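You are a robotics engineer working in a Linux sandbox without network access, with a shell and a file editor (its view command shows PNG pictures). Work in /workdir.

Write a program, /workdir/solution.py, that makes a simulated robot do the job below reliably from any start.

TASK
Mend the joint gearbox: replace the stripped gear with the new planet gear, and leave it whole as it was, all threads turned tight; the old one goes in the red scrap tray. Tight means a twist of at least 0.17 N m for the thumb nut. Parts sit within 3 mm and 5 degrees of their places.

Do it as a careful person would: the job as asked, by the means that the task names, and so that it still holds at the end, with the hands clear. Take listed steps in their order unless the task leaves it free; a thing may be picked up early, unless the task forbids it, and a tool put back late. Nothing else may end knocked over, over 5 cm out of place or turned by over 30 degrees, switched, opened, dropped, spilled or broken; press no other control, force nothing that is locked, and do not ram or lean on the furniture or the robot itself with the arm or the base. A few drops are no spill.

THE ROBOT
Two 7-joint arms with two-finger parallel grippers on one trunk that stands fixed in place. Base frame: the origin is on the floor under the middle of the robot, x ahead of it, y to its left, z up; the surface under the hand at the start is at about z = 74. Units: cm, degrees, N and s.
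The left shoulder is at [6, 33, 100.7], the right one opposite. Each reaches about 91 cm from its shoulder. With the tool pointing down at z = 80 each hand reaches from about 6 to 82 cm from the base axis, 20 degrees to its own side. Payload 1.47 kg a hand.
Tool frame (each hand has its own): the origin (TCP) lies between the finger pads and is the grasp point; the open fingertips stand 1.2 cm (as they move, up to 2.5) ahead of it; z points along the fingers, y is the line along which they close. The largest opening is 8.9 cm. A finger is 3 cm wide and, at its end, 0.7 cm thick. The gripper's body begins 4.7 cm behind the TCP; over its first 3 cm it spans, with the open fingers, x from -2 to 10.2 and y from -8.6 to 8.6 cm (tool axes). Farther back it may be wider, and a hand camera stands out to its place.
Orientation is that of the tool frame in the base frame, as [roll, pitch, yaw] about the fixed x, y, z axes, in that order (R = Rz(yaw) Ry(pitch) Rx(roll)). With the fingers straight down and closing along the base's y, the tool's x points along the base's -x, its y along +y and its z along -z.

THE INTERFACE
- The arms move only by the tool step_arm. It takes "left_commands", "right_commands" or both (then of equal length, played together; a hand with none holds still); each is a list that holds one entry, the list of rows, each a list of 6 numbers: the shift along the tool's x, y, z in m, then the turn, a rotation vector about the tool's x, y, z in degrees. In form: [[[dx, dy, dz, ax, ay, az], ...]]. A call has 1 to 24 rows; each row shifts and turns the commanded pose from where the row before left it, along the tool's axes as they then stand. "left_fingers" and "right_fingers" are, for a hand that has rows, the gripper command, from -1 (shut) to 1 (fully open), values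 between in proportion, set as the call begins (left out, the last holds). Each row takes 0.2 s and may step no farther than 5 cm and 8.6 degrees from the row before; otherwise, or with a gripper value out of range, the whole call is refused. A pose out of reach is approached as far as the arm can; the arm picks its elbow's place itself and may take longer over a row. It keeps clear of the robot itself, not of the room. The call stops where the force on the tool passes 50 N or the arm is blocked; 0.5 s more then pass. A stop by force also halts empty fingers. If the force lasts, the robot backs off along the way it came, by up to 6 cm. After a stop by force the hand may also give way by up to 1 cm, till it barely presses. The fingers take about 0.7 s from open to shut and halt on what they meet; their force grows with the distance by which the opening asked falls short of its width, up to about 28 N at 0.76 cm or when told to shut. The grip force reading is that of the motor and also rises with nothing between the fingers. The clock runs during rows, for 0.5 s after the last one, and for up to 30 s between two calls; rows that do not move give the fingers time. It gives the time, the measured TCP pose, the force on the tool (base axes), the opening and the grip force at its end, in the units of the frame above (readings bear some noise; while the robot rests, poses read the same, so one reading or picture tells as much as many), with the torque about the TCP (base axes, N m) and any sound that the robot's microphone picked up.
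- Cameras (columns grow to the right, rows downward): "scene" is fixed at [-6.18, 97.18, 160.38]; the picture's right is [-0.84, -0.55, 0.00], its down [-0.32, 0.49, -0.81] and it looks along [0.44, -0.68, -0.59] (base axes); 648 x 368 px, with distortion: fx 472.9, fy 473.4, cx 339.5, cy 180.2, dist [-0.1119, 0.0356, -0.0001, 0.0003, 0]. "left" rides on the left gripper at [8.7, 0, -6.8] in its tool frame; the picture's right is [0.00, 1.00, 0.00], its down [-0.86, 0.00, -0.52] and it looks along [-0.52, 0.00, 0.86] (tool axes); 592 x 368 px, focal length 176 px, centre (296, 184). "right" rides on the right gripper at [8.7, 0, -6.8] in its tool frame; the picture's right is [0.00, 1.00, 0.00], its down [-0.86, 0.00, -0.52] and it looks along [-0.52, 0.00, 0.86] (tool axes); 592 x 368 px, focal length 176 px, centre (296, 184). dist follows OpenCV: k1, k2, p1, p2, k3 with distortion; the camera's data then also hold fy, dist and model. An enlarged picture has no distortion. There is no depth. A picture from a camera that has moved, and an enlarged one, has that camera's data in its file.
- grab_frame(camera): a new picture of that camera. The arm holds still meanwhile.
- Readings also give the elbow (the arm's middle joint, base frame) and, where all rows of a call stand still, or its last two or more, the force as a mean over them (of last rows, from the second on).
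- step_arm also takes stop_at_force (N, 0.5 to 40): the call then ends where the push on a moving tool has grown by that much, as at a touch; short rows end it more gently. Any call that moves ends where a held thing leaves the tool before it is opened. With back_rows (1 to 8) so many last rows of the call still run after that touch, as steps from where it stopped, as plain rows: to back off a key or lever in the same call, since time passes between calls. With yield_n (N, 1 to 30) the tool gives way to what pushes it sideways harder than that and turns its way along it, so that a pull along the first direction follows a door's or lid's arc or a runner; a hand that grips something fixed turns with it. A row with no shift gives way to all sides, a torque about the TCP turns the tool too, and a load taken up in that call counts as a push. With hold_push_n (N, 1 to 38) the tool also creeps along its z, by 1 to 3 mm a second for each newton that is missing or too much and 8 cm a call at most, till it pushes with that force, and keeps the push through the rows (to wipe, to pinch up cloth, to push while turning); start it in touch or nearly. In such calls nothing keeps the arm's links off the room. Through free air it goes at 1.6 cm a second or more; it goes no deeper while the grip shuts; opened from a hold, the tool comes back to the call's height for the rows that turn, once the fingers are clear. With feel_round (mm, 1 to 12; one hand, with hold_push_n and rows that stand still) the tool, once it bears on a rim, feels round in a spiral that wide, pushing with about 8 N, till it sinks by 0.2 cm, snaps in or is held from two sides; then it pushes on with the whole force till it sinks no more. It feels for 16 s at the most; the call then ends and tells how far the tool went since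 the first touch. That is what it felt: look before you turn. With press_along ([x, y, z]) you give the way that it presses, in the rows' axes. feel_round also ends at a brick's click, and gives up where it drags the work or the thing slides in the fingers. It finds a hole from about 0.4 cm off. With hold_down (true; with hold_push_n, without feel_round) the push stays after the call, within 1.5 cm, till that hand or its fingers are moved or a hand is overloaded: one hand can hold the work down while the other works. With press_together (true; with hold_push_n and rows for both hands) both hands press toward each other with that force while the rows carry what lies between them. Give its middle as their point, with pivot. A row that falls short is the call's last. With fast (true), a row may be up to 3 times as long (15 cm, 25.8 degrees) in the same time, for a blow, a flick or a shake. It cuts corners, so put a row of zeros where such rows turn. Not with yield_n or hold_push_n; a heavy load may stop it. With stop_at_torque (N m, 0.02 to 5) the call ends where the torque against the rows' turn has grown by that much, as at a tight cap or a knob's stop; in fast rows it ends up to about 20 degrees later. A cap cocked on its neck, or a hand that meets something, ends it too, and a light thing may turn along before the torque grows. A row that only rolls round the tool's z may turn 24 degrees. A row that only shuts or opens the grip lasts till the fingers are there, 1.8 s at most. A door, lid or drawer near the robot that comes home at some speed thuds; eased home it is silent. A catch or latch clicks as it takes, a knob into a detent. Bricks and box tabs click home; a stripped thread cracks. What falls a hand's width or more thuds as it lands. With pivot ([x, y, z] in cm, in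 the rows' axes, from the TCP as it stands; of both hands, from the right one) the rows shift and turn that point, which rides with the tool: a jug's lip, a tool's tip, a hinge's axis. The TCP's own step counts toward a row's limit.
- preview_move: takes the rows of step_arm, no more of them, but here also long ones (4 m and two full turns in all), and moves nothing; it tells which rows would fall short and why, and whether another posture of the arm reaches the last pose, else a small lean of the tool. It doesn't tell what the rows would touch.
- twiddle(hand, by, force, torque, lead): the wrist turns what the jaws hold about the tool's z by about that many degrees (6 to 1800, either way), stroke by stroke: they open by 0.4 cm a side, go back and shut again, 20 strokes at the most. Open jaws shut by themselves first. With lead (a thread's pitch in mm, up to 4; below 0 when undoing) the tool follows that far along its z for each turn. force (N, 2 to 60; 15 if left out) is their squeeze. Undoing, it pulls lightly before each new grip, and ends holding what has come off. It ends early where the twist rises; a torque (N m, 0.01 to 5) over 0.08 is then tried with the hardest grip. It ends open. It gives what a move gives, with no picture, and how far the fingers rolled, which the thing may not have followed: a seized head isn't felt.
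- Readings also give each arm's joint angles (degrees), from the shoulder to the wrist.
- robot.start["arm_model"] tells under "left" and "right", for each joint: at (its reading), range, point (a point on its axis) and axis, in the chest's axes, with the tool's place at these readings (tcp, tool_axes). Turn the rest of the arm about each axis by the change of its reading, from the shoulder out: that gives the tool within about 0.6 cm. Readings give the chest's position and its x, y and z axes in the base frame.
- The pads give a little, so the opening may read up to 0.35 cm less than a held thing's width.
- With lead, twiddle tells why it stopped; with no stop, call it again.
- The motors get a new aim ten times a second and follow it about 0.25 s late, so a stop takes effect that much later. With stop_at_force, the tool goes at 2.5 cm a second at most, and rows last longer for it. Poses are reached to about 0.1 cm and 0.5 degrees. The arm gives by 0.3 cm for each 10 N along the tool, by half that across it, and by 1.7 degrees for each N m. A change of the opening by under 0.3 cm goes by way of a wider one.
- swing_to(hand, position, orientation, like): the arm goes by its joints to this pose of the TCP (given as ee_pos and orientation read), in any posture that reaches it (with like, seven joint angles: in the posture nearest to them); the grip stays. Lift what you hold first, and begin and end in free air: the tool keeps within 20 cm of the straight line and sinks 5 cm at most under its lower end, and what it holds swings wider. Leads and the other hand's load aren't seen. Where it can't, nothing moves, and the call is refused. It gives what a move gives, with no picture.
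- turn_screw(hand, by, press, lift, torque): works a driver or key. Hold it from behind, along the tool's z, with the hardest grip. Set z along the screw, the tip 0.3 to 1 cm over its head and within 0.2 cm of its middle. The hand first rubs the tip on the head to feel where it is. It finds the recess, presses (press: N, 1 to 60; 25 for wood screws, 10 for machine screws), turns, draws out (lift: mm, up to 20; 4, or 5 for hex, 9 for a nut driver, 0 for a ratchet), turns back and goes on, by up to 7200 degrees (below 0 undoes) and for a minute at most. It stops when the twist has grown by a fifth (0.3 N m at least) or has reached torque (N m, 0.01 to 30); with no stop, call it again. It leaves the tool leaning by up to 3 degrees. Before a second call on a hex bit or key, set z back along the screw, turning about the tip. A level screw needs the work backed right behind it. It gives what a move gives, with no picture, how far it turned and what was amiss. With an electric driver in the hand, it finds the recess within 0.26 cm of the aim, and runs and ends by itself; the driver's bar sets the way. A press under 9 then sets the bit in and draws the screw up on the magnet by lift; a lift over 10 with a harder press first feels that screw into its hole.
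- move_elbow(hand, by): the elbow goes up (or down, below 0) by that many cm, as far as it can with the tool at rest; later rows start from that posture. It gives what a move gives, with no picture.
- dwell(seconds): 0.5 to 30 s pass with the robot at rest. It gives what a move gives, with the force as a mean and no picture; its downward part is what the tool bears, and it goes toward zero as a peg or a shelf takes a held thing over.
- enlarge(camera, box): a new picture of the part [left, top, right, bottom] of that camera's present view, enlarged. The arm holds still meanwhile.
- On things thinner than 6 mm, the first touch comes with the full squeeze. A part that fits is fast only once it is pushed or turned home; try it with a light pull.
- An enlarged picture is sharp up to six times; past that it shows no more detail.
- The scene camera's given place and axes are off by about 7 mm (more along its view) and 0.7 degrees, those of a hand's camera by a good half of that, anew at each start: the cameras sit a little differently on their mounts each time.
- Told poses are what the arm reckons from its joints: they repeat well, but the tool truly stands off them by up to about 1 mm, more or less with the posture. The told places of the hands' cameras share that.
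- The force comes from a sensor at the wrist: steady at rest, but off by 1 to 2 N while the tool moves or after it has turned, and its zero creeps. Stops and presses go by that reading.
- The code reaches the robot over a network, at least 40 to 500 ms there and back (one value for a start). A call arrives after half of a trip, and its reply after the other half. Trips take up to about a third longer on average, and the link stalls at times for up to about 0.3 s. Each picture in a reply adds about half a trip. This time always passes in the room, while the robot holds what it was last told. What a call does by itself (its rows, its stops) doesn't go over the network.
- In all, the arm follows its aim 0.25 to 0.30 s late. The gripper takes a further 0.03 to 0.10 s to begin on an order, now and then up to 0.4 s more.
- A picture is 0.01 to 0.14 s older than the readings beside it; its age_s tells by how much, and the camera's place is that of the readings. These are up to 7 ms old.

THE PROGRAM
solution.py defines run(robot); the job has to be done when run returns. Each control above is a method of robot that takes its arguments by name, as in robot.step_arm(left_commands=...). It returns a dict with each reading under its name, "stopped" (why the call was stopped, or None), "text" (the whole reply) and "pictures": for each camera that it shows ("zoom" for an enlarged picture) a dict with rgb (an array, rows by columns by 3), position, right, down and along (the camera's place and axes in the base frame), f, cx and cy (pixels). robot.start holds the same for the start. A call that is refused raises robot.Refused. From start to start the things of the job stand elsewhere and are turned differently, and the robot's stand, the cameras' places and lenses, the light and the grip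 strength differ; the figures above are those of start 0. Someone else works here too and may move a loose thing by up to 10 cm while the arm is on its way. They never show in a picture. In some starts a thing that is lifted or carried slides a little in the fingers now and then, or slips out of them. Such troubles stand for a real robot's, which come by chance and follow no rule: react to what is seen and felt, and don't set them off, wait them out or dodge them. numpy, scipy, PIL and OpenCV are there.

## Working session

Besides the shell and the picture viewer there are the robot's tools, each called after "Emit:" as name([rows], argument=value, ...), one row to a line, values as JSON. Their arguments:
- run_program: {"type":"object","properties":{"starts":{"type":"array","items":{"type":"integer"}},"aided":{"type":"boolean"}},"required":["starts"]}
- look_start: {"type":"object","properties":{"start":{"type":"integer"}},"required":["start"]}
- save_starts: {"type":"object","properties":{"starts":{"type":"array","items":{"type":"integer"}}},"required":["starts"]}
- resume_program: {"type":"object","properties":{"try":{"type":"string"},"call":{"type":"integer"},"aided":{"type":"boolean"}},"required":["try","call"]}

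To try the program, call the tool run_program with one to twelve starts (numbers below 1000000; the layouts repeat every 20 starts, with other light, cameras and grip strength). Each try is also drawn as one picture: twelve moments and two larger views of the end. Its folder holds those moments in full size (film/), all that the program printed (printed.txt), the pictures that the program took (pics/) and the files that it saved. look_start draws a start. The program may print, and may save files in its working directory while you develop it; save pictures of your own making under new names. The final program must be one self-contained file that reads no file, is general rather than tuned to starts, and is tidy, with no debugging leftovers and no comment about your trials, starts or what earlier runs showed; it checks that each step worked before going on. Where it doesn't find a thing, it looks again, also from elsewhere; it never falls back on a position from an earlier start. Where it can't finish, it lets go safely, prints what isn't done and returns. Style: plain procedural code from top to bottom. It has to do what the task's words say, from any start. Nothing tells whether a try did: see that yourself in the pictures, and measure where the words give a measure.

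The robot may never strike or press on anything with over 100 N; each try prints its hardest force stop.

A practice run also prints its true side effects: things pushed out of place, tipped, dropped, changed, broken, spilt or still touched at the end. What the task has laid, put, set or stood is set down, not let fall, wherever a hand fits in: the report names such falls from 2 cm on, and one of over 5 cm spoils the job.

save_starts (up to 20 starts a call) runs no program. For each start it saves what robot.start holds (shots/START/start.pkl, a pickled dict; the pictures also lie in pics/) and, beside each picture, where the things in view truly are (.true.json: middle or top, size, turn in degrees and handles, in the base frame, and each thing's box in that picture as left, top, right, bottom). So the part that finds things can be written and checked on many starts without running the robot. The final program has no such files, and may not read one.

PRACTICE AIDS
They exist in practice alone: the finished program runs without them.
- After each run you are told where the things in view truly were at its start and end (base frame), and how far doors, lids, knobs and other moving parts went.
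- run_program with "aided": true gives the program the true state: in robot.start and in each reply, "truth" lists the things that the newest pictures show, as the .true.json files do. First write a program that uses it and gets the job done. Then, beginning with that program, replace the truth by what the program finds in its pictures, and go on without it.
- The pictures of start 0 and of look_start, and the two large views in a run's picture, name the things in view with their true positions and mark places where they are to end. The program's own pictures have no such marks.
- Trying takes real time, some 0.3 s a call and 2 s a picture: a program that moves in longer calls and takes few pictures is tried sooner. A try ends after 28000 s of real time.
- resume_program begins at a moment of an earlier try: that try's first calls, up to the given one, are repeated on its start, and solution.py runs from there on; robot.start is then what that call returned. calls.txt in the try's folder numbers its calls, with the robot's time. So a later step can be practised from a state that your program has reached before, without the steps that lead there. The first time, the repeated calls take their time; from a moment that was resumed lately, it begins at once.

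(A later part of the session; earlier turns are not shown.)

Emit:
run_program(starts=[2,11,12,15,16,0,6,24,33,39,29,34], aided=true)

```text
start 2: the program ran to its end; ended at 958 s after 437 calls; force stops 0; side effects: none; picture: runs/010_start2/film.png
truly, at the start (base frame, cm): joint motor middle [44.7, 2.2, 78.2], turned -107.0 degrees; ring gear middle [44.7, 2.2, 78.9], turned -17.0 degrees; sun gear middle [44.7, 2.2, 79.6], turned -107.0 degrees; planet gear middle [48.6, 1.0, 79.6], turned -17.0 degrees; planet gear middle [27.3, -10.0, 75.3], turned -16.0 degrees; planet gear middle [41.7, -0.5, 79.6], turned -137.0 degrees; keeper plate middle [45.7, 1.9, 81.9], turned -107.0 degrees; thumb nut middle [48.5, 1.0, 82.4], turned -107.0 degrees; thumb nut middle [43.8, 6.2, 82.4], turned -107.0 degrees; thumb nut middle [41.7, -0.5, 82.4], turned -107.0 degrees; stripped gear middle [43.8, 6.1, 79.6], turned 103.0 degrees; red scrap tray top [46.5, 20.5, 74.4], turned -90.0 degrees; scrap tray middle [46.5, 20.5, 75.5], turned -90.0 degrees; orange plug middle [39.4, -31.9, 74.7], turned 0.0 degrees; red plug middle [33.2, -31.9, 74.7], turned 0.0 degrees; black plug middle [27.0, -31.9, 74.6], turned 0.0 degrees
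truly, at the end (base frame, cm): joint motor middle [44.6, 2.3, 78.2], turned -107.0 degrees; ring gear middle [44.6, 2.3, 78.9], turned -17.0 degrees; sun gear middle [44.6, 2.3, 79.6], turned -107.0 degrees; planet gear middle [48.5, 1.1, 79.6], turned -17.0 degrees; planet gear middle [43.8, 6.3, 79.6], turned 31.0 degrees; planet gear middle [41.7, -0.5, 79.6], turned -137.0 degrees; keeper plate middle [45.7, 2.0, 81.9], turned -108.0 degrees; thumb nut middle [48.5, 1.1, 82.5], turned 116.0 degrees; thumb nut middle [43.7, 6.2, 82.5], turned 64.0 degrees; thumb nut middle [41.7, -0.5, 82.5], turned 46.0 degrees; stripped gear middle [46.5, 20.5, 75.7], turned 103.0 degrees; red scrap tray top [46.5, 20.5, 74.4], turned -90.0 degrees; red plug middle [33.2, -31.9, 74.7], turned 0.0 degrees; black plug middle [27.0, -31.9, 74.6], turned 0.0 degrees; orange plug middle [39.4, -31.9, 74.7], turned 0.0 degrees
958.3 The gearbox is mended.

start 11: the program ran to its end; ended at 1109 s after 469 calls; force stops 0; side effects: none; picture: runs/010_start11/film.png
truly, at the start (base frame, cm): joint motor middle [45.0, 5.6, 78.2], turned -90.0 degrees; ring gear middle [45.0, 5.6, 78.9], turned 0.0 degrees; sun gear middle [45.0, 5.6, 79.6], turned -90.0 degrees; planet gear middle [49.0, 5.6, 79.6], turned 0.0 degrees; planet gear middle [60.3, 0.7, 75.3], turned -162.0 degrees; planet gear middle [43.0, 2.0, 79.6], turned -120.0 degrees; keeper plate middle [46.0, 5.6, 81.9], turned -90.0 degrees; thumb nut middle [49.0, 5.6, 82.4], turned -90.0 degrees; thumb nut middle [42.9, 9.0, 82.4], turned -90.0 degrees; thumb nut middle [43.0, 2.0, 82.4], turned -90.0 degrees; stripped gear middle [42.9, 9.0, 79.6], turned 120.0 degrees; red scrap tray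 top [51.5, 25.5, 74.4], turned -90.0 degrees; orange plug middle [44.4, -26.9, 74.7], turned 0.0 degrees; red plug middle [38.2, -26.9, 74.7], turned 0.0 degrees; scrap tray middle [51.5, 25.5, 75.5], turned -90.0 degrees; black plug middle [32.0, -26.9, 74.6], turned 0.0 degrees
truly, at the end (base frame, cm): joint motor middle [45.0, 5.5, 78.2], turned -90.0 degrees; ring gear middle [45.0, 5.5, 78.9], turned 0.0 degrees; sun gear middle [45.0, 5.5, 79.6], turned -90.0 degrees; planet gear middle [49.0, 5.6, 79.6], turned 0.0 degrees; planet gear middle [43.0, 9.0, 79.6], turned -143.0 degrees; planet gear middle [43.0, 2.0, 79.6], turned -120.0 degrees; keeper plate middle [46.0, 5.5, 81.9], turned -90.0 degrees; thumb nut middle [49.0, 5.6, 82.4], turned 108.0 degrees; thumb nut middle [42.9, 9.0, 82.4], turned 121.0 degrees; thumb nut middle [43.0, 2.0, 82.4], turned -172.0 degrees; stripped gear middle [51.7, 25.5, 75.7], turned 120.0 degrees; red scrap tray top [51.5, 25.5, 74.4], turned -90.0 degrees; scrap tray middle [51.5, 25.5, 75.5], turned -90.0 degrees; gearbox leaflet middle [76.3, -1.1, 87.3], turned -94.0 degrees; orange plug middle [44.4, -26.9, 74.7], turned 0.0 degrees; red plug middle [38.2, -26.9, 74.7], turned 0.0 degrees
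1006.4 The gearbox is mended.

start 12: the program ran to its end; ended at 981 s after 442 calls; force stops 0; side effects: none; picture: runs/010_start12/film.png
truly, at the start (base frame, cm): joint motor middle [44.3, 0.1, 78.2], turned -90.0 degrees; ring gear middle [44.3, 0.1, 78.9], turned 0.0 degrees; sun gear middle [44.3, 0.1, 79.6], turned -90.0 degrees; planet gear middle [48.4, 0.1, 79.6], turned 0.0 degrees; planet gear middle [62.1, -14.4, 75.3], turned -114.0 degrees; planet gear middle [42.3, -3.4, 79.6], turned -120.0 degrees; keeper plate middle [45.4, 0.1, 81.9], turned -90.0 degrees; thumb nut middle [48.4, 0.1, 82.4], turned -90.0 degrees; thumb nut middle [42.3, 3.6, 82.4], turned -90.0 degrees; thumb nut middle [42.3, -3.4, 82.4], turned -90.0 degrees; stripped gear middle [42.3, 3.5, 79.6], turned 120.0 degrees; red scrap tray top [62.4, 14.1, 74.4], turned -168.0 degrees; black plug middle [37.0, -26.9, 74.6], turned 0.0 degrees; red plug middle [43.2, -26.9, 74.7], turned 0.0 degrees; orange plug middle [49.4, -26.9, 74.7], turned 0.0 degrees
truly, at the end (base frame, cm): joint motor middle [44.3, 0.1, 78.2], turned -90.0 degrees; ring gear middle [44.3, 0.1, 78.9], turned 0.0 degrees; sun gear middle [44.3, 0.1, 79.6], turned -90.0 degrees; planet gear middle [48.3, 0.1, 79.6], turned 0.0 degrees; planet gear middle [42.3, 3.5, 79.6], turned -120.0 degrees; planet gear middle [42.2, -3.5, 79.6], turned -120.0 degrees; keeper plate middle [45.4, 0.1, 81.9], turned -90.0 degrees; thumb nut middle [48.3, 0.1, 82.5], turned -67.0 degrees; thumb nut middle [42.3, 3.6, 82.5], turned 6.0 degrees; thumb nut middle [42.3, -3.4, 82.5], turned 135.0 degrees; stripped gear middle [62.6, 14.1, 75.7], turned 119.0 degrees; red scrap tray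 top [62.4, 14.1, 74.4], turned -168.0 degrees; black plug middle [37.0, -26.9, 74.6], turned 0.0 degrees; red plug middle [43.2, -26.9, 74.7], turned 0.0 degrees; orange plug middle [49.4, -26.9, 74.7], turned 0.0 degrees
981.1 The gearbox is mended.

start 15: the program ran to its end; ended at 895 s after 417 calls; force stops 0; side effects: none; picture: runs/010_start15/film.png
truly, at the start (base frame, cm): joint motor middle [55.7, 6.1, 78.2], turned -97.0 degrees; ring gear middle [55.7, 6.1, 78.9], turned -7.0 degrees; sun gear middle [55.7, 6.1, 79.6], turned -97.0 degrees; planet gear middle [59.7, 5.6, 79.6], turned -7.0 degrees; planet gear middle [51.6, -8.2, 75.3], turned 8.0 degrees; planet gear middle [53.3, 2.8, 79.6], turned -127.0 degrees; keeper plate middle [56.7, 6.0, 81.9], turned -97.0 degrees; thumb nut middle [59.7, 5.6, 82.4], turned -97.0 degrees; thumb nut middle [54.1, 9.8, 82.4], turned -97.0 degrees; thumb nut middle [53.3, 2.8, 82.4], turned -97.0 degrees; stripped gear middle [54.1, 9.7, 79.6], turned 113.0 degrees; red scrap tray top [51.5, 25.5, 74.4], turned -90.0 degrees; scrap tray middle [51.5, 25.5, 75.5], turned -90.0 degrees; red plug middle [38.2, -26.9, 74.7], turned 0.0 degrees; black plug middle [32.0, -26.9, 74.6], turned 0.0 degrees; orange plug middle [44.4, -26.9, 74.7], turned 0.0 degrees
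truly, at the end (base frame, cm): joint motor middle [55.7, 6.1, 78.2], turned -97.0 degrees; ring gear middle [55.7, 6.1, 78.9], turned -7.0 degrees; sun gear middle [55.7, 6.1, 79.6], turned -97.0 degrees; planet gear middle [59.7, 5.6, 79.6], turned -7.0 degrees; planet gear middle [54.2, 9.9, 79.6], turned 16.0 degrees; planet gear middle [53.3, 2.9, 79.6], turned -127.0 degrees; keeper plate middle [56.7, 5.9, 81.9], turned -96.0 degrees; thumb nut middle [59.7, 5.6, 82.5], turned 78.0 degrees; thumb nut middle [54.1, 9.8, 82.5], turned -41.0 degrees; thumb nut middle [53.3, 2.9, 82.5], turned 70.0 degrees; stripped gear middle [51.6, 25.4, 75.7], turned 143.0 degrees; red scrap tray top [51.5, 25.5, 74.4], turned -90.0 degrees; black plug middle [32.0, -26.9, 74.6], turned 0.0 degrees; red plug middle [38.2, -26.9, 74.7], turned 0.0 degrees; orange plug middle [44.4, -26.9, 74.7], turned 0.0 degrees
895.4 The gearbox is mended.

start 16: the program ran to its end; ended at 1002 s after 444 calls; force stops 0; side effects: none; picture: runs/010_start16/film.png
truly, at the start (base frame, cm): joint motor middle [42.0, 2.5, 78.2], turned -107.0 degrees; ring gear middle [42.0, 2.5, 78.9], turned -17.0 degrees; sun gear middle [42.0, 2.5, 79.6], turned -107.0 degrees; planet gear middle [45.9, 1.3, 79.6], turned -17.0 degrees; planet gear middle [44.5, -17.8, 75.3], turned -169.0 degrees; planet gear middle [39.1, -0.3, 79.6], turned -137.0 degrees; keeper plate middle [43.0, 2.2, 81.9], turned -107.0 degrees; thumb nut middle [45.9, 1.3, 82.4], turned -107.0 degrees; thumb nut middle [41.1, 6.4, 82.4], turned -107.0 degrees; thumb nut middle [39.1, -0.3, 82.4], turned -107.0 degrees; stripped gear middle [41.1, 6.4, 79.6], turned 103.0 degrees; red scrap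 tray top [51.5, 25.5, 74.4], turned -90.0 degrees; orange plug middle [44.4, -26.9, 74.7], turned 0.0 degrees; red plug middle [38.2, -26.9, 74.7], turned 0.0 degrees; black plug middle [32.0, -26.9, 74.6], turned 0.0 degrees; scrap tray middle [51.5, 25.5, 75.5], turned -90.0 degrees
truly, at the end (base frame, cm): joint motor middle [42.0, 2.4, 78.2], turned -107.0 degrees; ring gear middle [42.0, 2.4, 78.9], turned -17.0 degrees; sun gear middle [42.0, 2.4, 79.6], turned -107.0 degrees; planet gear middle [45.9, 1.3, 79.6], turned -17.0 degrees; planet gear middle [41.1, 6.4, 79.6], turned -160.0 degrees; planet gear middle [39.0, -0.3, 79.6], turned -137.0 degrees; keeper plate middle [43.0, 2.2, 81.9], turned -107.0 degrees; thumb nut middle [45.9, 1.3, 82.4], turned 117.0 degrees; thumb nut middle [41.1, 6.4, 82.5], turned -26.0 degrees; thumb nut middle [39.1, -0.3, 82.5], turned -57.0 degrees; stripped gear middle [51.5, 25.6, 75.7], turned 133.0 degrees; red scrap tray top [51.5, 25.5, 74.4], turned -90.0 degrees; black plug middle [32.0, -26.9, 74.6], turned 0.0 degrees; red plug middle [38.2, -26.9, 74.7], turned 0.0 degrees; orange plug middle [44.4, -26.9, 74.7], turned 0.0 degrees
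1001.7 The gearbox is mended.

start 0: the program ran to its end; ended at 997 s after 442 calls; force stops 0; side effects: none; picture: runs/010_start0/film.png
truly, at the start (base frame, cm): joint motor middle [38.3, 16.8, 78.2], turned -92.0 degrees; ring gear middle [38.3, 16.8, 78.9], turned -2.0 degrees; sun gear middle [38.3, 16.8, 79.6], turned -92.0 degrees; planet gear middle [42.4, 16.7, 79.6], turned -2.0 degrees; planet gear middle [43.9, 0.9, 75.3], turned 56.0 degrees; planet gear middle [36.1, 13.4, 79.6], turned -122.0 degrees; keeper plate middle [39.3, 16.8, 81.9], turned -92.0 degrees; thumb nut middle [42.3, 16.7, 82.4], turned -92.0 degrees; thumb nut middle [36.4, 20.4, 82.4], turned -92.0 degrees; thumb nut middle [36.1, 13.4, 82.4], turned -92.0 degrees; stripped gear middle [36.4, 20.4, 79.6], turned 118.0 degrees; red scrap tray top [54.1, 11.7, 74.4], turned 91.0 degrees; scrap tray middle [54.1, 11.7, 75.5], turned 91.0 degrees; gearbox leaflet middle [73.2, 5.9, 87.3], turned -95.0 degrees; orange plug middle [39.4, -26.9, 74.7], turned 0.0 degrees
truly, at the end (base frame, cm): joint motor middle [38.2, 16.9, 78.2], turned -92.0 degrees; ring gear middle [38.2, 16.8, 78.9], turned -2.0 degrees; sun gear middle [38.2, 16.8, 79.6], turned -92.0 degrees; planet gear middle [42.3, 16.7, 79.6], turned -2.0 degrees; planet gear middle [36.4, 20.4, 79.6], turned 94.0 degrees; planet gear middle [36.0, 13.4, 79.6], turned -122.0 degrees; keeper plate middle [39.3, 16.8, 81.9], turned -92.0 degrees; thumb nut middle [42.3, 16.7, 82.4], turned 36.0 degrees; thumb nut middle [36.3, 20.4, 82.4], turned 35.0 degrees; thumb nut middle [36.1, 13.4, 82.4], turned 21.0 degrees; stripped gear middle [54.2, 11.5, 75.7], turned 88.0 degrees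; red scrap tray top [54.1, 11.7, 74.4], turned 91.0 degrees; red plug middle [33.2, -26.9, 74.7], turned 0.0 degrees; black plug middle [27.0, -26.9, 74.6], turned 0.0 degrees; orange plug middle [39.4, -26.9, 74.7], turned 0.0 degrees
997.2 The gearbox is mended.

start 6: the program ran to its end; ended at 1072 s after 450 calls; force stops 0; side effects: none; picture: runs/010_start6/film.png
truly, at the start (base frame, cm): joint motor middle [55.9, -11.6, 78.2], turned -86.0 degrees; ring gear middle [55.9, -11.6, 78.9], turned 4.0 degrees; sun gear middle [55.9, -11.6, 79.6], turned -86.0 degrees; planet gear middle [60.0, -11.3, 79.6], turned 4.0 degrees; planet gear middle [56.8, -29.7, 75.3], turned 124.0 degrees; planet gear middle [54.2, -15.3, 79.6], turned -116.0 degrees; keeper plate middle [57.0, -11.5, 81.9], turned -86.0 degrees; thumb nut middle [60.0, -11.3, 82.4], turned -86.0 degrees; thumb nut middle [53.6, -8.3, 82.4], turned -86.0 degrees; thumb nut middle [54.2, -15.3, 82.4], turned -86.0 degrees; stripped gear middle [53.7, -8.3, 79.6], turned 124.0 degrees; red scrap tray top [61.5, 10.5, 74.4], turned -90.0 degrees; black plug middle [42.0, -41.9, 74.6], turned 0.0 degrees; red plug middle [48.2, -41.9, 74.7], turned 0.0 degrees; orange plug middle [54.4, -41.9, 74.7], turned 0.0 degrees; scrap tray middle [61.5, 10.5, 75.5], turned -90.0 degrees
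truly, at the end (base frame, cm): joint motor middle [55.9, -11.6, 78.2], turned -86.0 degrees; ring gear middle [55.9, -11.6, 78.9], turned 4.0 degrees; sun gear middle [55.9, -11.6, 79.6], turned -85.0 degrees; planet gear middle [60.0, -11.3, 79.6], turned 4.0 degrees; planet gear middle [53.6, -8.3, 79.6], turned 171.0 degrees; planet gear middle [54.1, -15.3, 79.6], turned -116.0 degrees; keeper plate middle [56.9, -11.6, 81.9], turned -86.0 degrees; thumb nut middle [59.9, -11.3, 82.5], turned -121.0 degrees; thumb nut middle [53.6, -8.3, 82.5], turned -124.0 degrees; thumb nut middle [54.2, -15.3, 82.5], turned -121.0 degrees; stripped gear middle [61.8, 10.6, 75.7], turned 155.0 degrees; red scrap tray top [61.5, 10.5, 74.4], turned -90.0 degrees; black plug middle [42.0, -41.9, 74.6], turned 0.0 degrees; red plug middle [48.2, -41.9, 74.7], turned 0.0 degrees; orange plug middle [54.4, -41.9, 74.7], turned 0.0 degrees
546.7 Trying to put on the new gear: the new gear is not on its seat.
884.3 Trying to put on the second thumb nut: the second thumb nut does not get tight.
1072.0 The gearbox is mended.

start 24: the program ran to its end; ended at 1004 s after 434 calls; force stops 0; side effects: none; picture: runs/010_start24/film.png
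truly, at the start (base frame, cm): joint motor middle [41.2, -14.7, 78.2], turned -106.0 degrees; ring gear middle [41.2, -14.7, 78.9], turned -16.0 degrees; sun gear middle [41.2, -14.7, 79.6], turned -106.0 degrees; planet gear middle [45.1, -15.8, 79.6], turned -16.0 degrees; planet gear middle [56.3, -7.3, 75.3], turned -73.0 degrees; planet gear middle [38.2, -17.5, 79.6], turned -136.0 degrees; keeper plate middle [42.2, -15.0, 81.9], turned -106.0 degrees; thumb nut middle [45.1, -15.8, 82.4], turned -106.0 degrees; thumb nut middle [40.2, -10.8, 82.4], turned -106.0 degrees; thumb nut middle [38.3, -17.5, 82.4], turned -106.0 degrees; stripped gear middle [40.2, -10.9, 79.6], turned 104.0 degrees; red scrap tray top [56.5, 10.5, 74.4], turned -90.0 degrees; scrap tray middle [56.5, 10.5, 75.5], turned -90.0 degrees; black plug middle [37.0, -41.9, 74.6], turned 0.0 degrees; red plug middle [43.2, -41.9, 74.7], turned 0.0 degrees; orange plug middle [49.4, -41.9, 74.7], turned 0.0 degrees
truly, at the end (base frame, cm): joint motor middle [41.1, -14.7, 78.2], turned -106.0 degrees; ring gear middle [41.1, -14.7, 78.9], turned -16.0 degrees; sun gear middle [41.1, -14.7, 79.6], turned -106.0 degrees; planet gear middle [45.0, -15.8, 79.6], turned -16.0 degrees; planet gear middle [40.1, -10.8, 79.6], turned -87.0 degrees; planet gear middle [38.2, -17.6, 79.6], turned -136.0 degrees; keeper plate middle [42.2, -15.0, 81.9], turned -105.0 degrees; thumb nut middle [45.0, -15.8, 82.5], turned 171.0 degrees; thumb nut middle [40.1, -10.8, 82.5], turned -52.0 degrees; thumb nut middle [38.2, -17.6, 82.5], turned -113.0 degrees; stripped gear middle [56.7, 10.5, 75.7], turned 134.0 degrees; red scrap tray top [56.5, 10.5, 74.4], turned -90.0 degrees; black plug middle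 [37.0, -41.9, 74.6], turned 0.0 degrees; red plug middle [43.2, -41.9, 74.7], turned 0.0 degrees; orange plug middle [49.4, -41.9, 74.7], turned 0.0 degrees
1003.7 The gearbox is mended.

start 33: the program ran to its end; ended at 1053 s after 486 calls; force stops 0; side effects: none; picture: runs/010_start33/film.png
truly, at the start (base frame, cm): joint motor middle [44.8, -11.0, 78.2], turned -63.0 degrees; ring gear middle [44.8, -11.0, 78.9], turned 27.0 degrees; sun gear middle [44.8, -11.0, 79.6], turned -63.0 degrees; planet gear middle [48.4, -9.1, 79.6], turned 27.0 degrees; planet gear middle [61.2, -0.2, 75.3], turned -68.0 degrees; planet gear middle [44.6, -15.0, 79.6], turned -93.0 degrees; keeper plate middle [45.7, -10.5, 81.9], turned -63.0 degrees; thumb nut middle [48.4, -9.1, 82.4], turned -63.0 degrees; thumb nut middle [41.4, -8.8, 82.4], turned -63.0 degrees; thumb nut middle [44.6, -15.0, 82.4], turned -63.0 degrees; stripped gear middle [41.4, -8.8, 79.6], turned 147.0 degrees; red scrap tray top [56.5, 10.5, 74.4], turned -90.0 degrees; scrap tray middle [56.5, 10.5, 75.5], turned -90.0 degrees; black plug middle [37.0, -41.9, 74.6], turned 0.0 degrees; red plug middle [43.2, -41.9, 74.7], turned 0.0 degrees; orange plug middle [49.4, -41.9, 74.7], turned 0.0 degrees
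truly, at the end (base frame, cm): joint motor middle [44.7, -11.1, 78.2], turned -63.0 degrees; ring gear middle [44.7, -11.1, 78.9], turned 27.0 degrees; sun gear middle [44.7, -11.1, 79.6], turned -63.0 degrees; planet gear middle [48.3, -9.2, 79.6], turned 27.0 degrees; planet gear middle [41.4, -8.9, 79.6], turned -45.0 degrees; planet gear middle [44.5, -15.1, 79.6], turned -93.0 degrees; keeper plate middle [45.7, -10.6, 81.9], turned -63.0 degrees; thumb nut middle [48.4, -9.2, 82.4], turned 38.0 degrees; thumb nut middle [41.3, -8.9, 82.4], turned 151.0 degrees; thumb nut middle [44.5, -15.1, 82.4], turned 149.0 degrees; stripped gear middle [56.5, 10.7, 75.7], turned 178.0 degrees; red scrap tray top [56.5, 10.5, 74.4], turned -90.0 degrees; black plug middle [37.0, -41.9, 74.6], turned 0.0 degrees; red plug middle [43.2, -41.9, 74.7], turned 0.0 degrees; orange plug middle [49.4, -41.9, 74.7], turned 0.0 degrees
556.8 Trying to put on the new gear: the new gear is not on its seat.
595.0 Trying to put on the keeper plate: the keeper plate slipped out of the fingers.
617.2 Trying to put on the keeper plate: the fingers did not close on the keeper plate.
1053.0 The gearbox is mended.

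start 39: the program ran to its end; ended at 1068 s after 443 calls; force stops 0; side effects: none; picture: runs/010_start39/film.png
truly, at the start (base frame, cm): joint motor middle [42.8, -13.3, 78.2], turned -86.0 degrees; ring gear middle [42.8, -13.3, 78.9], turned 4.0 degrees; sun gear middle [42.8, -13.3, 79.6], turned -86.0 degrees; planet gear middle [46.9, -13.1, 79.6], turned 4.0 degrees; planet gear middle [58.7, -22.4, 75.3], turned 160.0 degrees; planet gear middle [41.0, -17.0, 79.6], turned -116.0 degrees; keeper plate middle [43.9, -13.3, 81.9], turned -86.0 degrees; thumb nut middle [46.9, -13.1, 82.4], turned -86.0 degrees; thumb nut middle [40.6, -10.0, 82.4], turned -86.0 degrees; thumb nut middle [41.0, -17.0, 82.4], turned -86.0 degrees; stripped gear middle [40.6, -10.0, 79.6], turned 124.0 degrees; red scrap tray top [62.7, -4.5, 74.4], turned -28.0 degrees; black plug middle [37.0, -41.9, 74.6], turned 0.0 degrees; red plug middle [43.2, -41.9, 74.7], turned 0.0 degrees; orange plug middle [49.4, -41.9, 74.7], turned 0.0 degrees; scrap tray middle [62.7, -4.5, 75.5], turned -28.0 degrees
truly, at the end (base frame, cm): joint motor middle [42.8, -13.3, 78.2], turned -86.0 degrees; ring gear middle [42.9, -13.4, 78.9], turned 7.0 degrees; sun gear middle [42.8, -13.3, 79.6], turned -95.0 degrees; planet gear middle [46.9, -13.1, 79.6], turned 7.0 degrees; planet gear middle [40.6, -10.0, 79.6], turned 178.0 degrees; planet gear middle [41.0, -17.0, 79.6], turned -105.0 degrees; keeper plate middle [43.9, -13.2, 81.9], turned -86.0 degrees; thumb nut middle [46.9, -13.1, 82.5], turned -152.0 degrees; thumb nut middle [38.7, -14.2, 79.2], turned -90.0 degrees; thumb nut middle [46.5, 5.0, 74.9], turned 155.0 degrees; stripped gear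 middle [62.9, -4.6, 75.7], turned 124.0 degrees; red scrap tray top [62.7, -4.5, 74.4], turned -28.0 degrees; black plug middle [37.0, -41.9, 74.6], turned 0.0 degrees; red plug middle [43.2, -41.9, 74.7], turned 0.0 degrees; orange plug middle [49.4, -41.9, 74.7], turned 0.0 degrees
44.4 Trying to find the gearbox: the stripped gear cannot be told from the others.
799.0 Trying to put on the second thumb nut: the second thumb nut slipped out of the fingers.
868.8 Trying to put on the second thumb nut: the fingers did not close on the second thumb nut.
917.7 Trying to put on the second thumb nut: the fingers met something on their way to the second thumb nut.
964.0 Trying to put on the second thumb nut: the fingers met something on their way to the second thumb nut.
1011.3 Trying to put on the second thumb nut: the fingers met something on their way to the second thumb nut.
1058.4 Trying to put on the second thumb nut: the fingers met something on their way to the second thumb nut.
1068.1 Not done: put on the second thumb nut; put on the third thumb nut; see that the stripped gear is still in the tray

start 29: the program ran to its end; ended at 1076 s after 439 calls; force stops 0; side effects: none; picture: runs/010_start29/film.png
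truly, at the start (base frame, cm): joint motor middle [30.1, -5.6, 78.2], turned -84.0 degrees; ring gear middle [30.1, -5.6, 78.9], turned 6.0 degrees; sun gear middle [30.1, -5.6, 79.6], turned -84.0 degrees; planet gear middle [34.1, -5.2, 79.6], turned 6.0 degrees; planet gear middle [50.8, -8.2, 75.3], turned -137.0 degrees; planet gear middle [28.5, -9.4, 79.6], turned -114.0 degrees; keeper plate middle [31.1, -5.5, 81.9], turned -84.0 degrees; thumb nut middle [34.1, -5.2, 82.4], turned -84.0 degrees; thumb nut middle [27.7, -2.4, 82.4], turned -84.0 degrees; thumb nut middle [28.5, -9.4, 82.4], turned -84.0 degrees; stripped gear middle [27.7, -2.4, 79.6], turned 126.0 degrees; red scrap tray top [46.5, 5.5, 74.4], turned -90.0 degrees; scrap tray middle [46.5, 5.5, 75.5], turned -90.0 degrees; gearbox leaflet middle [72.4, -11.2, 87.3], turned -78.0 degrees; orange plug middle [39.4, -46.9, 74.7], turned 0.0 degrees; red plug middle [33.2, -46.9, 74.7], turned 0.0 degrees
truly, at the end (base frame, cm): joint motor middle [30.1, -5.7, 78.2], turned -84.0 degrees; ring gear middle [30.1, -5.7, 78.9], turned 6.0 degrees; sun gear middle [30.1, -5.7, 79.6], turned -84.0 degrees; planet gear middle [34.1, -5.2, 79.6], turned 6.0 degrees; planet gear middle [27.7, -2.4, 79.6], turned -114.0 degrees; planet gear middle [28.4, -9.4, 79.6], turned -114.0 degrees; keeper plate middle [31.2, -5.5, 81.9], turned -84.0 degrees; thumb nut middle [34.1, -5.3, 82.5], turned 123.0 degrees; thumb nut middle [27.7, -2.4, 82.5], turned -55.0 degrees; thumb nut middle [28.4, -9.4, 82.5], turned -162.0 degrees; stripped gear middle [46.4, 5.5, 75.7], turned 128.0 degrees; red scrap tray top [46.5, 5.5, 74.4], turned -90.0 degrees; scrap tray middle [46.5, 5.5, 75.5], turned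 -90.0 degrees; gearbox leaflet middle [72.4, -11.2, 87.3], turned -78.0 degrees; red plug middle [33.2, -46.9, 74.7], turned 0.0 degrees; orange plug middle [39.4, -46.9, 74.7], turned 0.0 degrees
973.8 The gearbox is mended.

start 34: the program ran to its end; ended at 1090 s after 426 calls; force stops 0; side effects: none; picture: runs/010_start34/film.png
truly, at the start (base frame, cm): joint motor middle [32.7, -17.7, 78.2], turned -78.0 degrees; ring gear middle [32.7, -17.7, 78.9], turned 12.0 degrees; sun gear middle [32.7, -17.7, 79.6], turned -78.0 degrees; planet gear middle [36.6, -16.8, 79.6], turned 12.0 degrees; planet gear middle [54.1, -23.9, 75.3], turned -122.0 degrees; planet gear middle [31.4, -21.6, 79.6], turned -108.0 degrees; keeper plate middle [33.7, -17.5, 81.9], turned -78.0 degrees; thumb nut middle [36.6, -16.8, 82.4], turned -78.0 degrees; thumb nut middle [29.9, -14.7, 82.4], turned -78.0 degrees; thumb nut middle [31.4, -21.6, 82.4], turned -78.0 degrees; stripped gear middle [30.0, -14.8, 79.6], turned 132.0 degrees; red scrap tray top [50.9, -3.9, 74.4], turned 83.0 degrees; orange plug middle [39.4, -36.9, 74.7], turned 0.0 degrees; red plug middle [33.2, -36.9, 74.7], turned 0.0 degrees; scrap tray middle [50.9, -3.9, 75.5], turned 83.0 degrees; gearbox leaflet middle [71.1, -1.0, 87.3], turned -89.0 degrees
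truly, at the end (base frame, cm): joint motor middle [32.6, -17.8, 78.2], turned -78.0 degrees; ring gear middle [32.6, -17.8, 78.9], turned 12.0 degrees; sun gear middle [32.6, -17.8, 79.6], turned -78.0 degrees; planet gear middle [36.6, -16.9, 79.6], turned 12.0 degrees; planet gear middle [29.8, -14.8, 79.6], turned -83.0 degrees; planet gear middle [31.4, -21.7, 79.6], turned -108.0 degrees; keeper plate middle [33.7, -17.6, 81.9], turned -78.0 degrees; thumb nut middle [36.6, -16.9, 82.5], turned -125.0 degrees; thumb nut middle [29.9, -14.8, 82.5], turned -110.0 degrees; thumb nut middle [31.4, -21.7, 82.5], turned -119.0 degrees; stripped gear middle [50.9, -4.0, 75.7], turned 132.0 degrees; red scrap tray top [50.9, -3.9, 74.4], turned 83.0 degrees; red plug middle [33.2, -36.9, 74.7], turned 0.0 degrees; black plug middle [27.0, -36.9, 74.6], turned 0.0 degrees; orange plug middle [39.4, -36.9, 74.7], turned 0.0 degrees
394.1 Trying to take off the third thumb nut: the third thumb nut slipped out of the fingers.
1090.2 The gearbox is mended.
```

```bash
cd /workdir; for s in 11 29; do awk '/AFTER/,0' runs/010_start$s/log.txt | sed 's/ j .* e [0-9.]*//' | cut -c1-260; done; grep END runs/010_*/log.txt | cut -c1-80
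```

```text
AFTER
  M 445 1011.9 r step [46.51, -2.09, 90.25] [-180.0, 0.2, 10.1] F [-0.3, 0.2, 0.7] Mz -0.01 w 3.35
  M 446 1013.8 r step [48.97, 5.52, 86.95] [-179.9, 0.4, 41.7] F [-0.3, 0.1, 0.2] Mz -0.01 w 3.35
  M 447 1016.2 r step [49.02, 5.47, 84.34] [179.9, -0.1, 41.6] F [0.0, -0.1, 0.0] Mz 0.01 w 3.35
  M 448 1017.4 r step [48.97, 5.51, 84.36] [179.9, -0.1, 41.7] F [-0.7, 1.0, 0.1] Mz -0.01 w 2.42
  M 449 1018.6 r step [48.97, 5.51, 84.36] [179.9, 0.0, 42.0] F [-2.8, -0.3, 1.0] Mz -0.11 w 2.42
  M 450 1019.8 r step [48.98, 5.52, 84.36] [-180.0, 0.1, 42.9] F [-2.9, 0.6, 0.4] Mz -0.15 w 2.42
  M 451 1021.0 r step [48.98, 5.51, 84.35] [-180.0, -0.3, 43.7] F [-0.9, 1.0, -0.2] Mz -0.05 w 2.42
  M 452 1022.1 r step [48.98, 5.51, 84.35] [180.0, -0.4, 44.3] F [-1.0, 0.8, 0.5] Mz -0.14 w 2.42
  M 453 1023.3 r step [48.98, 5.51, 84.35] [180.0, -0.4, 45.3] F [-0.7, 2.4, 0.0] Mz -0.16 w 2.42
  M 454 1024.6 r step [48.98, 5.51, 84.35] [-180.0, -0.4, 45.6] F [-0.4, 1.9, 0.0] Mz -0.09 w 2.42
  M 455 1025.8 r step [48.98, 5.51, 84.35] [-180.0, -0.4, 46.6] F [-0.8, -0.1, 0.5] Mz -0.09 w 2.42
  M 456 1026.9 r step [48.98, 5.51, 84.35] [180.0, -0.4, 47.1] F [-1.4, -0.5, 1.0] Mz -0.08 w 2.42
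  M 457 1028.1 r step [48.98, 5.5, 84.35] [-180.0, -0.4, 49.1] F [-1.1, -0.7, 0.8] Mz -0.05 w 2.42
  M 458 1029.3 r step [48.98, 5.5, 84.36] [180.0, -0.4, 51.2] F [0.1, 0.4, -0.1] Mz -0.06 w 2.42
  M 459 1030.5 r step [48.99, 5.5, 84.36] [-180.0, -0.4, 53.2] F [0.6, 0.5, -0.1] Mz -0.06 w 2.42
  M 460 1031.7 r step [48.99, 5.5, 84.36] [180.0, -0.4, 55.2] F [0.5, 0.1, -0.1] Mz -0.07 w 2.42
  M 461 1032.9 r step [48.99, 5.5, 84.36] [180.0, -0.4, 57.2] F [0.1, -0.2, -0.1] Mz -0.06 w 2.42
  M 462 1034.1 r step [48.99, 5.5, 84.36] [-180.0, -0.4, 59.3] F [0.5, 0.5, -0.2] Mz -0.06 w 2.42
> tighten first thumb nut t 1034.1 call 462
  M 463 1046.2 r twid [48.96, 5.53, 84.35] [-180.0, -0.3, 41.7] F [-0.2, 0.1, -0.1] Mz 0.0 w 3.51 fingers rolled: 16.0 strokes: 2 stopped: the twist at the wrist rose to the torque asked for
< tighten None [49.08  5.48 81.39]R(y0.3 t0.0)[0. 0. 1.]
  M 464 1056.4 r twid [48.98, 5.61, 84.33] [-179.5, 0.0, -48.5] F [-0.1, 0.1, -0.1] Mz 0.0 w 3.55 fingers rolled: 90.0 strokes: 2
  M 465 1072.7 r twid [49.06, 5.54, 84.3] [-179.9, 0.0, -78.1] F [0.1, -0.1, -0.2] Mz 0.0 w 3.63 fingers rolled: 90.0 strokes: 2
  M 466 1086.3 r twid [49.1, 5.56, 84.29] [-180.0, 0.2, -107.6] F [0.2, 0.0, -0.3] Mz 0.0 w 3.51 fingers rolled: 90.0 strokes: 2
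  M 467 1106.0 r twid [49.04, 5.61, 84.28] [-180.0, 0.2, -76.8] F [0.3, 0.2, -0.2] Mz 0.0 w 3.55 fingers rolled: 90.0 strokes: 2
  M 468 1107.1 r step [49.07, 5.58, 84.36] [-180.0, 0.2, -76.8] F [1.5, -0.8, 1.3] Mz 0.04 w 4.72
  M 469 1109.3 r step [49.06, 5.62, 87.03] [-180.0, 0.2, -76.8] F [-0.1, -0.2, 0.0] Mz 0.0 w 4.76
END cpu 17.700323301 calls 469 pics 87 /workdir/runs/010_start11
AFTER
  M 415 979.4 r step [33.75, -12.67, 90.91] [179.7, -0.1, 6.1] F [0.1, -0.5, -0.1] Mz 0.02 w 3.41
  M 416 981.4 r step [34.13, -5.35, 86.93] [-180.0, 0.5, 44.6] F [0.1, -0.7, -0.5] Mz 0.02 w 3.41
  M 417 983.8 r step [34.11, -5.26, 84.46] [-179.9, 0.0, 44.5] F [-0.2, -0.1, 0.3] Mz -0.01 w 3.41
  M 418 985.0 r step [34.08, -5.23, 84.47] [-179.9, -0.1, 44.6] F [-0.5, 0.9, 0.3] Mz 0.08 w 2.35
  M 419 986.1 r step [34.08, -5.23, 84.47] [-179.9, -0.1, 44.9] F [-0.2, 0.2, 0.1] Mz -0.2 w 2.35
  M 420 987.3 r step [34.08, -5.23, 84.47] [-179.9, -0.1, 45.7] F [-0.5, 0.3, 0.2] Mz -0.15 w 2.35
  M 421 988.5 r step [34.07, -5.23, 84.47] [-179.9, 0.0, 46.5] F [-0.5, 0.2, 0.5] Mz -0.17 w 2.35
  M 422 989.7 r step [34.07, -5.23, 84.47] [-179.9, 0.0, 46.9] F [-0.1, -0.4, 0.2] Mz -0.22 w 2.35
  M 423 990.9 r step [34.07, -5.24, 84.46] [-180.0, 0.0, 47.6] F [-0.1, 0.1, 0.3] Mz -0.12 w 2.35
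  M 424 992.1 r step [34.07, -5.24, 84.46] [-180.0, 0.0, 48.5] F [-0.2, 0.0, 0.4] Mz -0.21 w 2.35
  M 425 993.3 r step [34.07, -5.24, 84.46] [180.0, 0.0, 48.9] F [0.0, 0.1, 0.2] Mz -0.2 w 2.35
  M 426 994.5 r step [34.06, -5.24, 84.46] [180.0, 0.0, 49.7] F [-0.1, -0.1, 0.3] Mz -0.17 w 2.35
  M 427 995.6 r step [34.06, -5.24, 84.46] [-180.0, 0.0, 51.6] F [0.3, -0.2, 0.1] Mz -0.16 w 2.35
  M 428 996.8 r step [34.06, -5.24, 84.46] [180.0, 0.0, 54.0] F [0.2, 0.0, 0.3] Mz -0.07 w 2.35
  M 429 998.0 r step [34.06, -5.24, 84.46] [180.0, 0.0, 56.0] F [0.0, -0.1, 0.4] Mz -0.12 w 2.35
  M 430 999.2 r step [34.06, -5.24, 84.46] [180.0, 0.0, 58.0] F [0.0, -0.4, 0.5] Mz -0.08 w 2.35
  M 431 1000.4 r step [34.06, -5.24, 84.46] [180.0, 0.0, 60.0] F [0.2, -0.3, 0.4] Mz -0.07 w 2.35
  M 432 1001.6 r step [34.06, -5.24, 84.46] [-180.0, 0.0, 62.0] F [0.0, -0.3, 0.2] Mz -0.09 w 2.35
> tighten first thumb nut t 1001.6 call 432
  M 433 1013.4 r twid [34.08, -5.23, 84.42] [-179.9, -0.1, 45.0] F [-0.2, -0.1, 0.3] Mz 0.0 w 3.56 fingers rolled: 9.0 strokes: 2 stopped: the twist at the wrist rose to the torque asked for
< tighten None [34.06 -5.23 81.51]R(y6.1 t0.0)[0. 0. 1.]
  M 434 1022.8 r twid [34.07, -5.27, 84.38] [179.9, -0.1, -45.0] F [-0.1, -0.1, 0.2] Mz -0.01 w 3.56 fingers rolled: 90.0 strokes: 2
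  M 435 1037.8 r twid [34.07, -5.28, 84.37] [179.9, 0.0, -74.6] F [0.0, 0.1, 0.5] Mz -0.01 w 3.56 fingers rolled: 90.0 strokes: 2
  M 436 1052.0 r twid [34.09, -5.18, 84.37] [179.9, -0.2, -104.7] F [-0.1, 0.1, 0.3] Mz -0.03 w 3.56 fingers rolled: 90.0 strokes: 2
  M 437 1072.7 r twid [34.06, -5.28, 84.36] [179.9, -0.2, -73.9] F [-0.2, 0.0, 0.3] Mz -0.01 w 3.56 fingers rolled: 90.0 strokes: 2
  M 438 1073.8 r step [34.08, -5.28, 84.4] [179.8, -0.2, -73.9] F [0.4, -0.1, 1.3] Mz 0.01 w 4.75
  M 439 1076.0 r step [34.12, -5.21, 87.05] [179.9, -0.2, -73.9] F [-0.1, -0.2, 0.0] Mz -0.01 w 4.75
END cpu 16.363334798 calls 439 pics 77 /workdir/runs/010_start29
runs/010_start0/log.txt:END cpu 17.820134258 calls 442 pics 88 /workdir/runs/010
runs/010_start11/log.txt:END cpu 17.700323301 calls 469 pics 87 /workdir/runs/01
runs/010_start12/log.txt:END cpu 17.231968921 calls 442 pics 87 /workdir/runs/01
runs/010_start15/log.txt:END cpu 16.38298353 calls 417 pics 80 /workdir/runs/010
runs/010_start16/log.txt:END cpu 17.87829537 calls 444 pics 91 /workdir/runs/010
runs/010_start2/log.txt:END cpu 17.298290628 calls 437 pics 86 /workdir/runs/010
runs/010_start24/log.txt:END cpu 18.022110157999997 calls 434 pics 87 /workdir/r
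runs/010_start29/log.txt:END cpu 16.363334798 calls 439 pics 77 /workdir/runs/01
runs/010_start33/log.txt:END cpu 21.032324162 calls 486 pics 101 /workdir/runs/0
runs/010_start34/log.txt:END cpu 16.639450399 calls 426 pics 80 /workdir/runs/01
runs/010_start39/log.txt:END cpu 27.57075422 calls 443 pics 101 /workdir/runs/01
runs/010_start6/log.txt:END cpu 19.965231604 calls 450 pics 99 /workdir/runs/010
```

```bash
cd /workdir && for s in 0 2 6 11 12 15 16 24 29 33 34 39; do echo "== $s: hl $(grep -o 'height_left .*' runs/010_start$s/log.txt | cut -d' ' -f2 | tr '\n' ' ') | over $(grep -o '< over_seat [^ ]*' runs/010_start$s/log.txt | cut -d' ' -f3 | tr '\n' ' ') | lower $(grep -o '< lower [^ ]*' runs/010_start$s/log.txt | cut -d' ' -f3 | tr '\n' ' ') | tw $(grep -o 'rolled: [^ ]* strokes: [^ ]*' runs/010_start$s/log.txt | cut -d' ' -f2,4 | tr ' \n' '/ ')"; done
```

```text
== 0: hl 2.73 -1.08 0.07  | over 0.18 0.11 0.08 0.10 0.10 -0.10 0.05 -0.11 0.07 0.09  | lower 0.25 0.19 0.19 0.01 0.21 0.01 -0.03 -0.08  | tw 132.0/3 173.0/5 112.0/3 
== 2: hl -0.09 0.06  | over 0.13 0.16 0.02 0.08 -0.03 -0.09 0.10 -0.09 0.11 0.18  | lower 0.14 0.26 0.08 -0.07 0.05 -0.01 -0.05 -0.07  | tw 312.0/4 9.0/2 312.0/5 
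== 6: hl 2.40 -0.39 1.26 0.09  | over 0.09 0.11 0.07 0.12 -0.03 0.22 -0.00 0.19 0.16 -0.03 0.08 -0.03 0.10  | lower 0.16 0.20 0.17 0.04 0.05 -0.06 -0.04 -0.05  | tw 10.0/2 540.0/5 540.0/5 540.0/5 283.0/4 21.0/2 
== 11: hl -0.95 0.08  | over 0.14 0.12 0.08 0.07 0.09 0.08 0.07 -0.11 -0.05 0.12  | lower 0.25 0.27 0.19 0.00 0.17 -0.01 -0.03 -0.07  | tw 94.0/3 87.0/3 86.0/3 16.0/2 90.0/2 90.0/2 90.0/2 90.0/2 
== 12: hl -0.06 0.09  | over 0.17 0.16 0.14 0.09 -0.14 0.16 0.10 -0.10 0.06 0.20  | lower 0.28 0.19 0.25 -0.03 -0.05 0.01 -0.11 0.01  | tw 10.0/2 214.0/5 10.0/2 
== 15: hl 2.34 -0.23 0.08  | over 0.13 0.05 0.06 0.12 -0.04 -0.13 0.12 -0.03 0.16 0.16  | lower 0.32 0.34 0.26 -0.19 0.07 -0.09 -0.06 -0.05  | tw 1.0/2 1.0/2 1.0/2 
== 16: hl 3.99 1.58 -0.06 0.07  | over 0.07 0.16 -0.05 0.06 0.08 0.02 0.08 0.12 0.17 0.12  | lower 0.20 0.31 -0.00 -0.01 0.19 -0.08 -0.03 0.05  | tw 86.0/3 10.0/2 10.0/2 
== 24: hl 0.03 0.10  | over 0.00 0.04 0.06 0.08 0.12 0.10 0.08 -0.02 -0.02 0.20  | lower 0.06 0.15 0.27 -0.03 0.23 0.00 -0.02 -0.03  | tw 1.0/2 10.0/2 356.0/8 392.0/5 
== 29: hl -0.15 0.09  | over 0.15 0.13 0.18 0.08 -0.12 0.04 0.08 0.01 0.14 0.07  | lower 0.22 0.22 0.27 -0.02 0.02 0.01 0.06 -0.03  | tw 202.0/4 9.0/2 9.0/2 9.0/2 90.0/2 90.0/2 90.0/2 90.0/2 
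== 33: hl 3.80 -0.24 0.07  | over 0.08 0.04 0.10 0.11 -0.12 0.36 0.08 0.01 0.07 0.05 -0.04 0.01  | lower 0.18 0.16 0.20 0.03 -0.03 0.11 -0.14 0.09  | tw 262.0/4 85.0/3 95.0/3 
== 34: hl 0.11 0.13  | over 0.07 0.19 0.04 0.80 0.12 0.34 0.01 0.12 -0.04 0.03 0.04  | lower 0.18 0.29 -0.16 0.04 0.43 0.04 -0.01 -0.12  | tw 1.0/2 319.0/8 184.0/4 
== 39: hl 0.09 0.09  | over 0.02 0.13 0.12 0.12 0.42 0.01 0.13 -0.04 None  | lower 0.13 0.57 0.17 0.01 0.53 -0.00 0.27  | tw 228.0/4 
```

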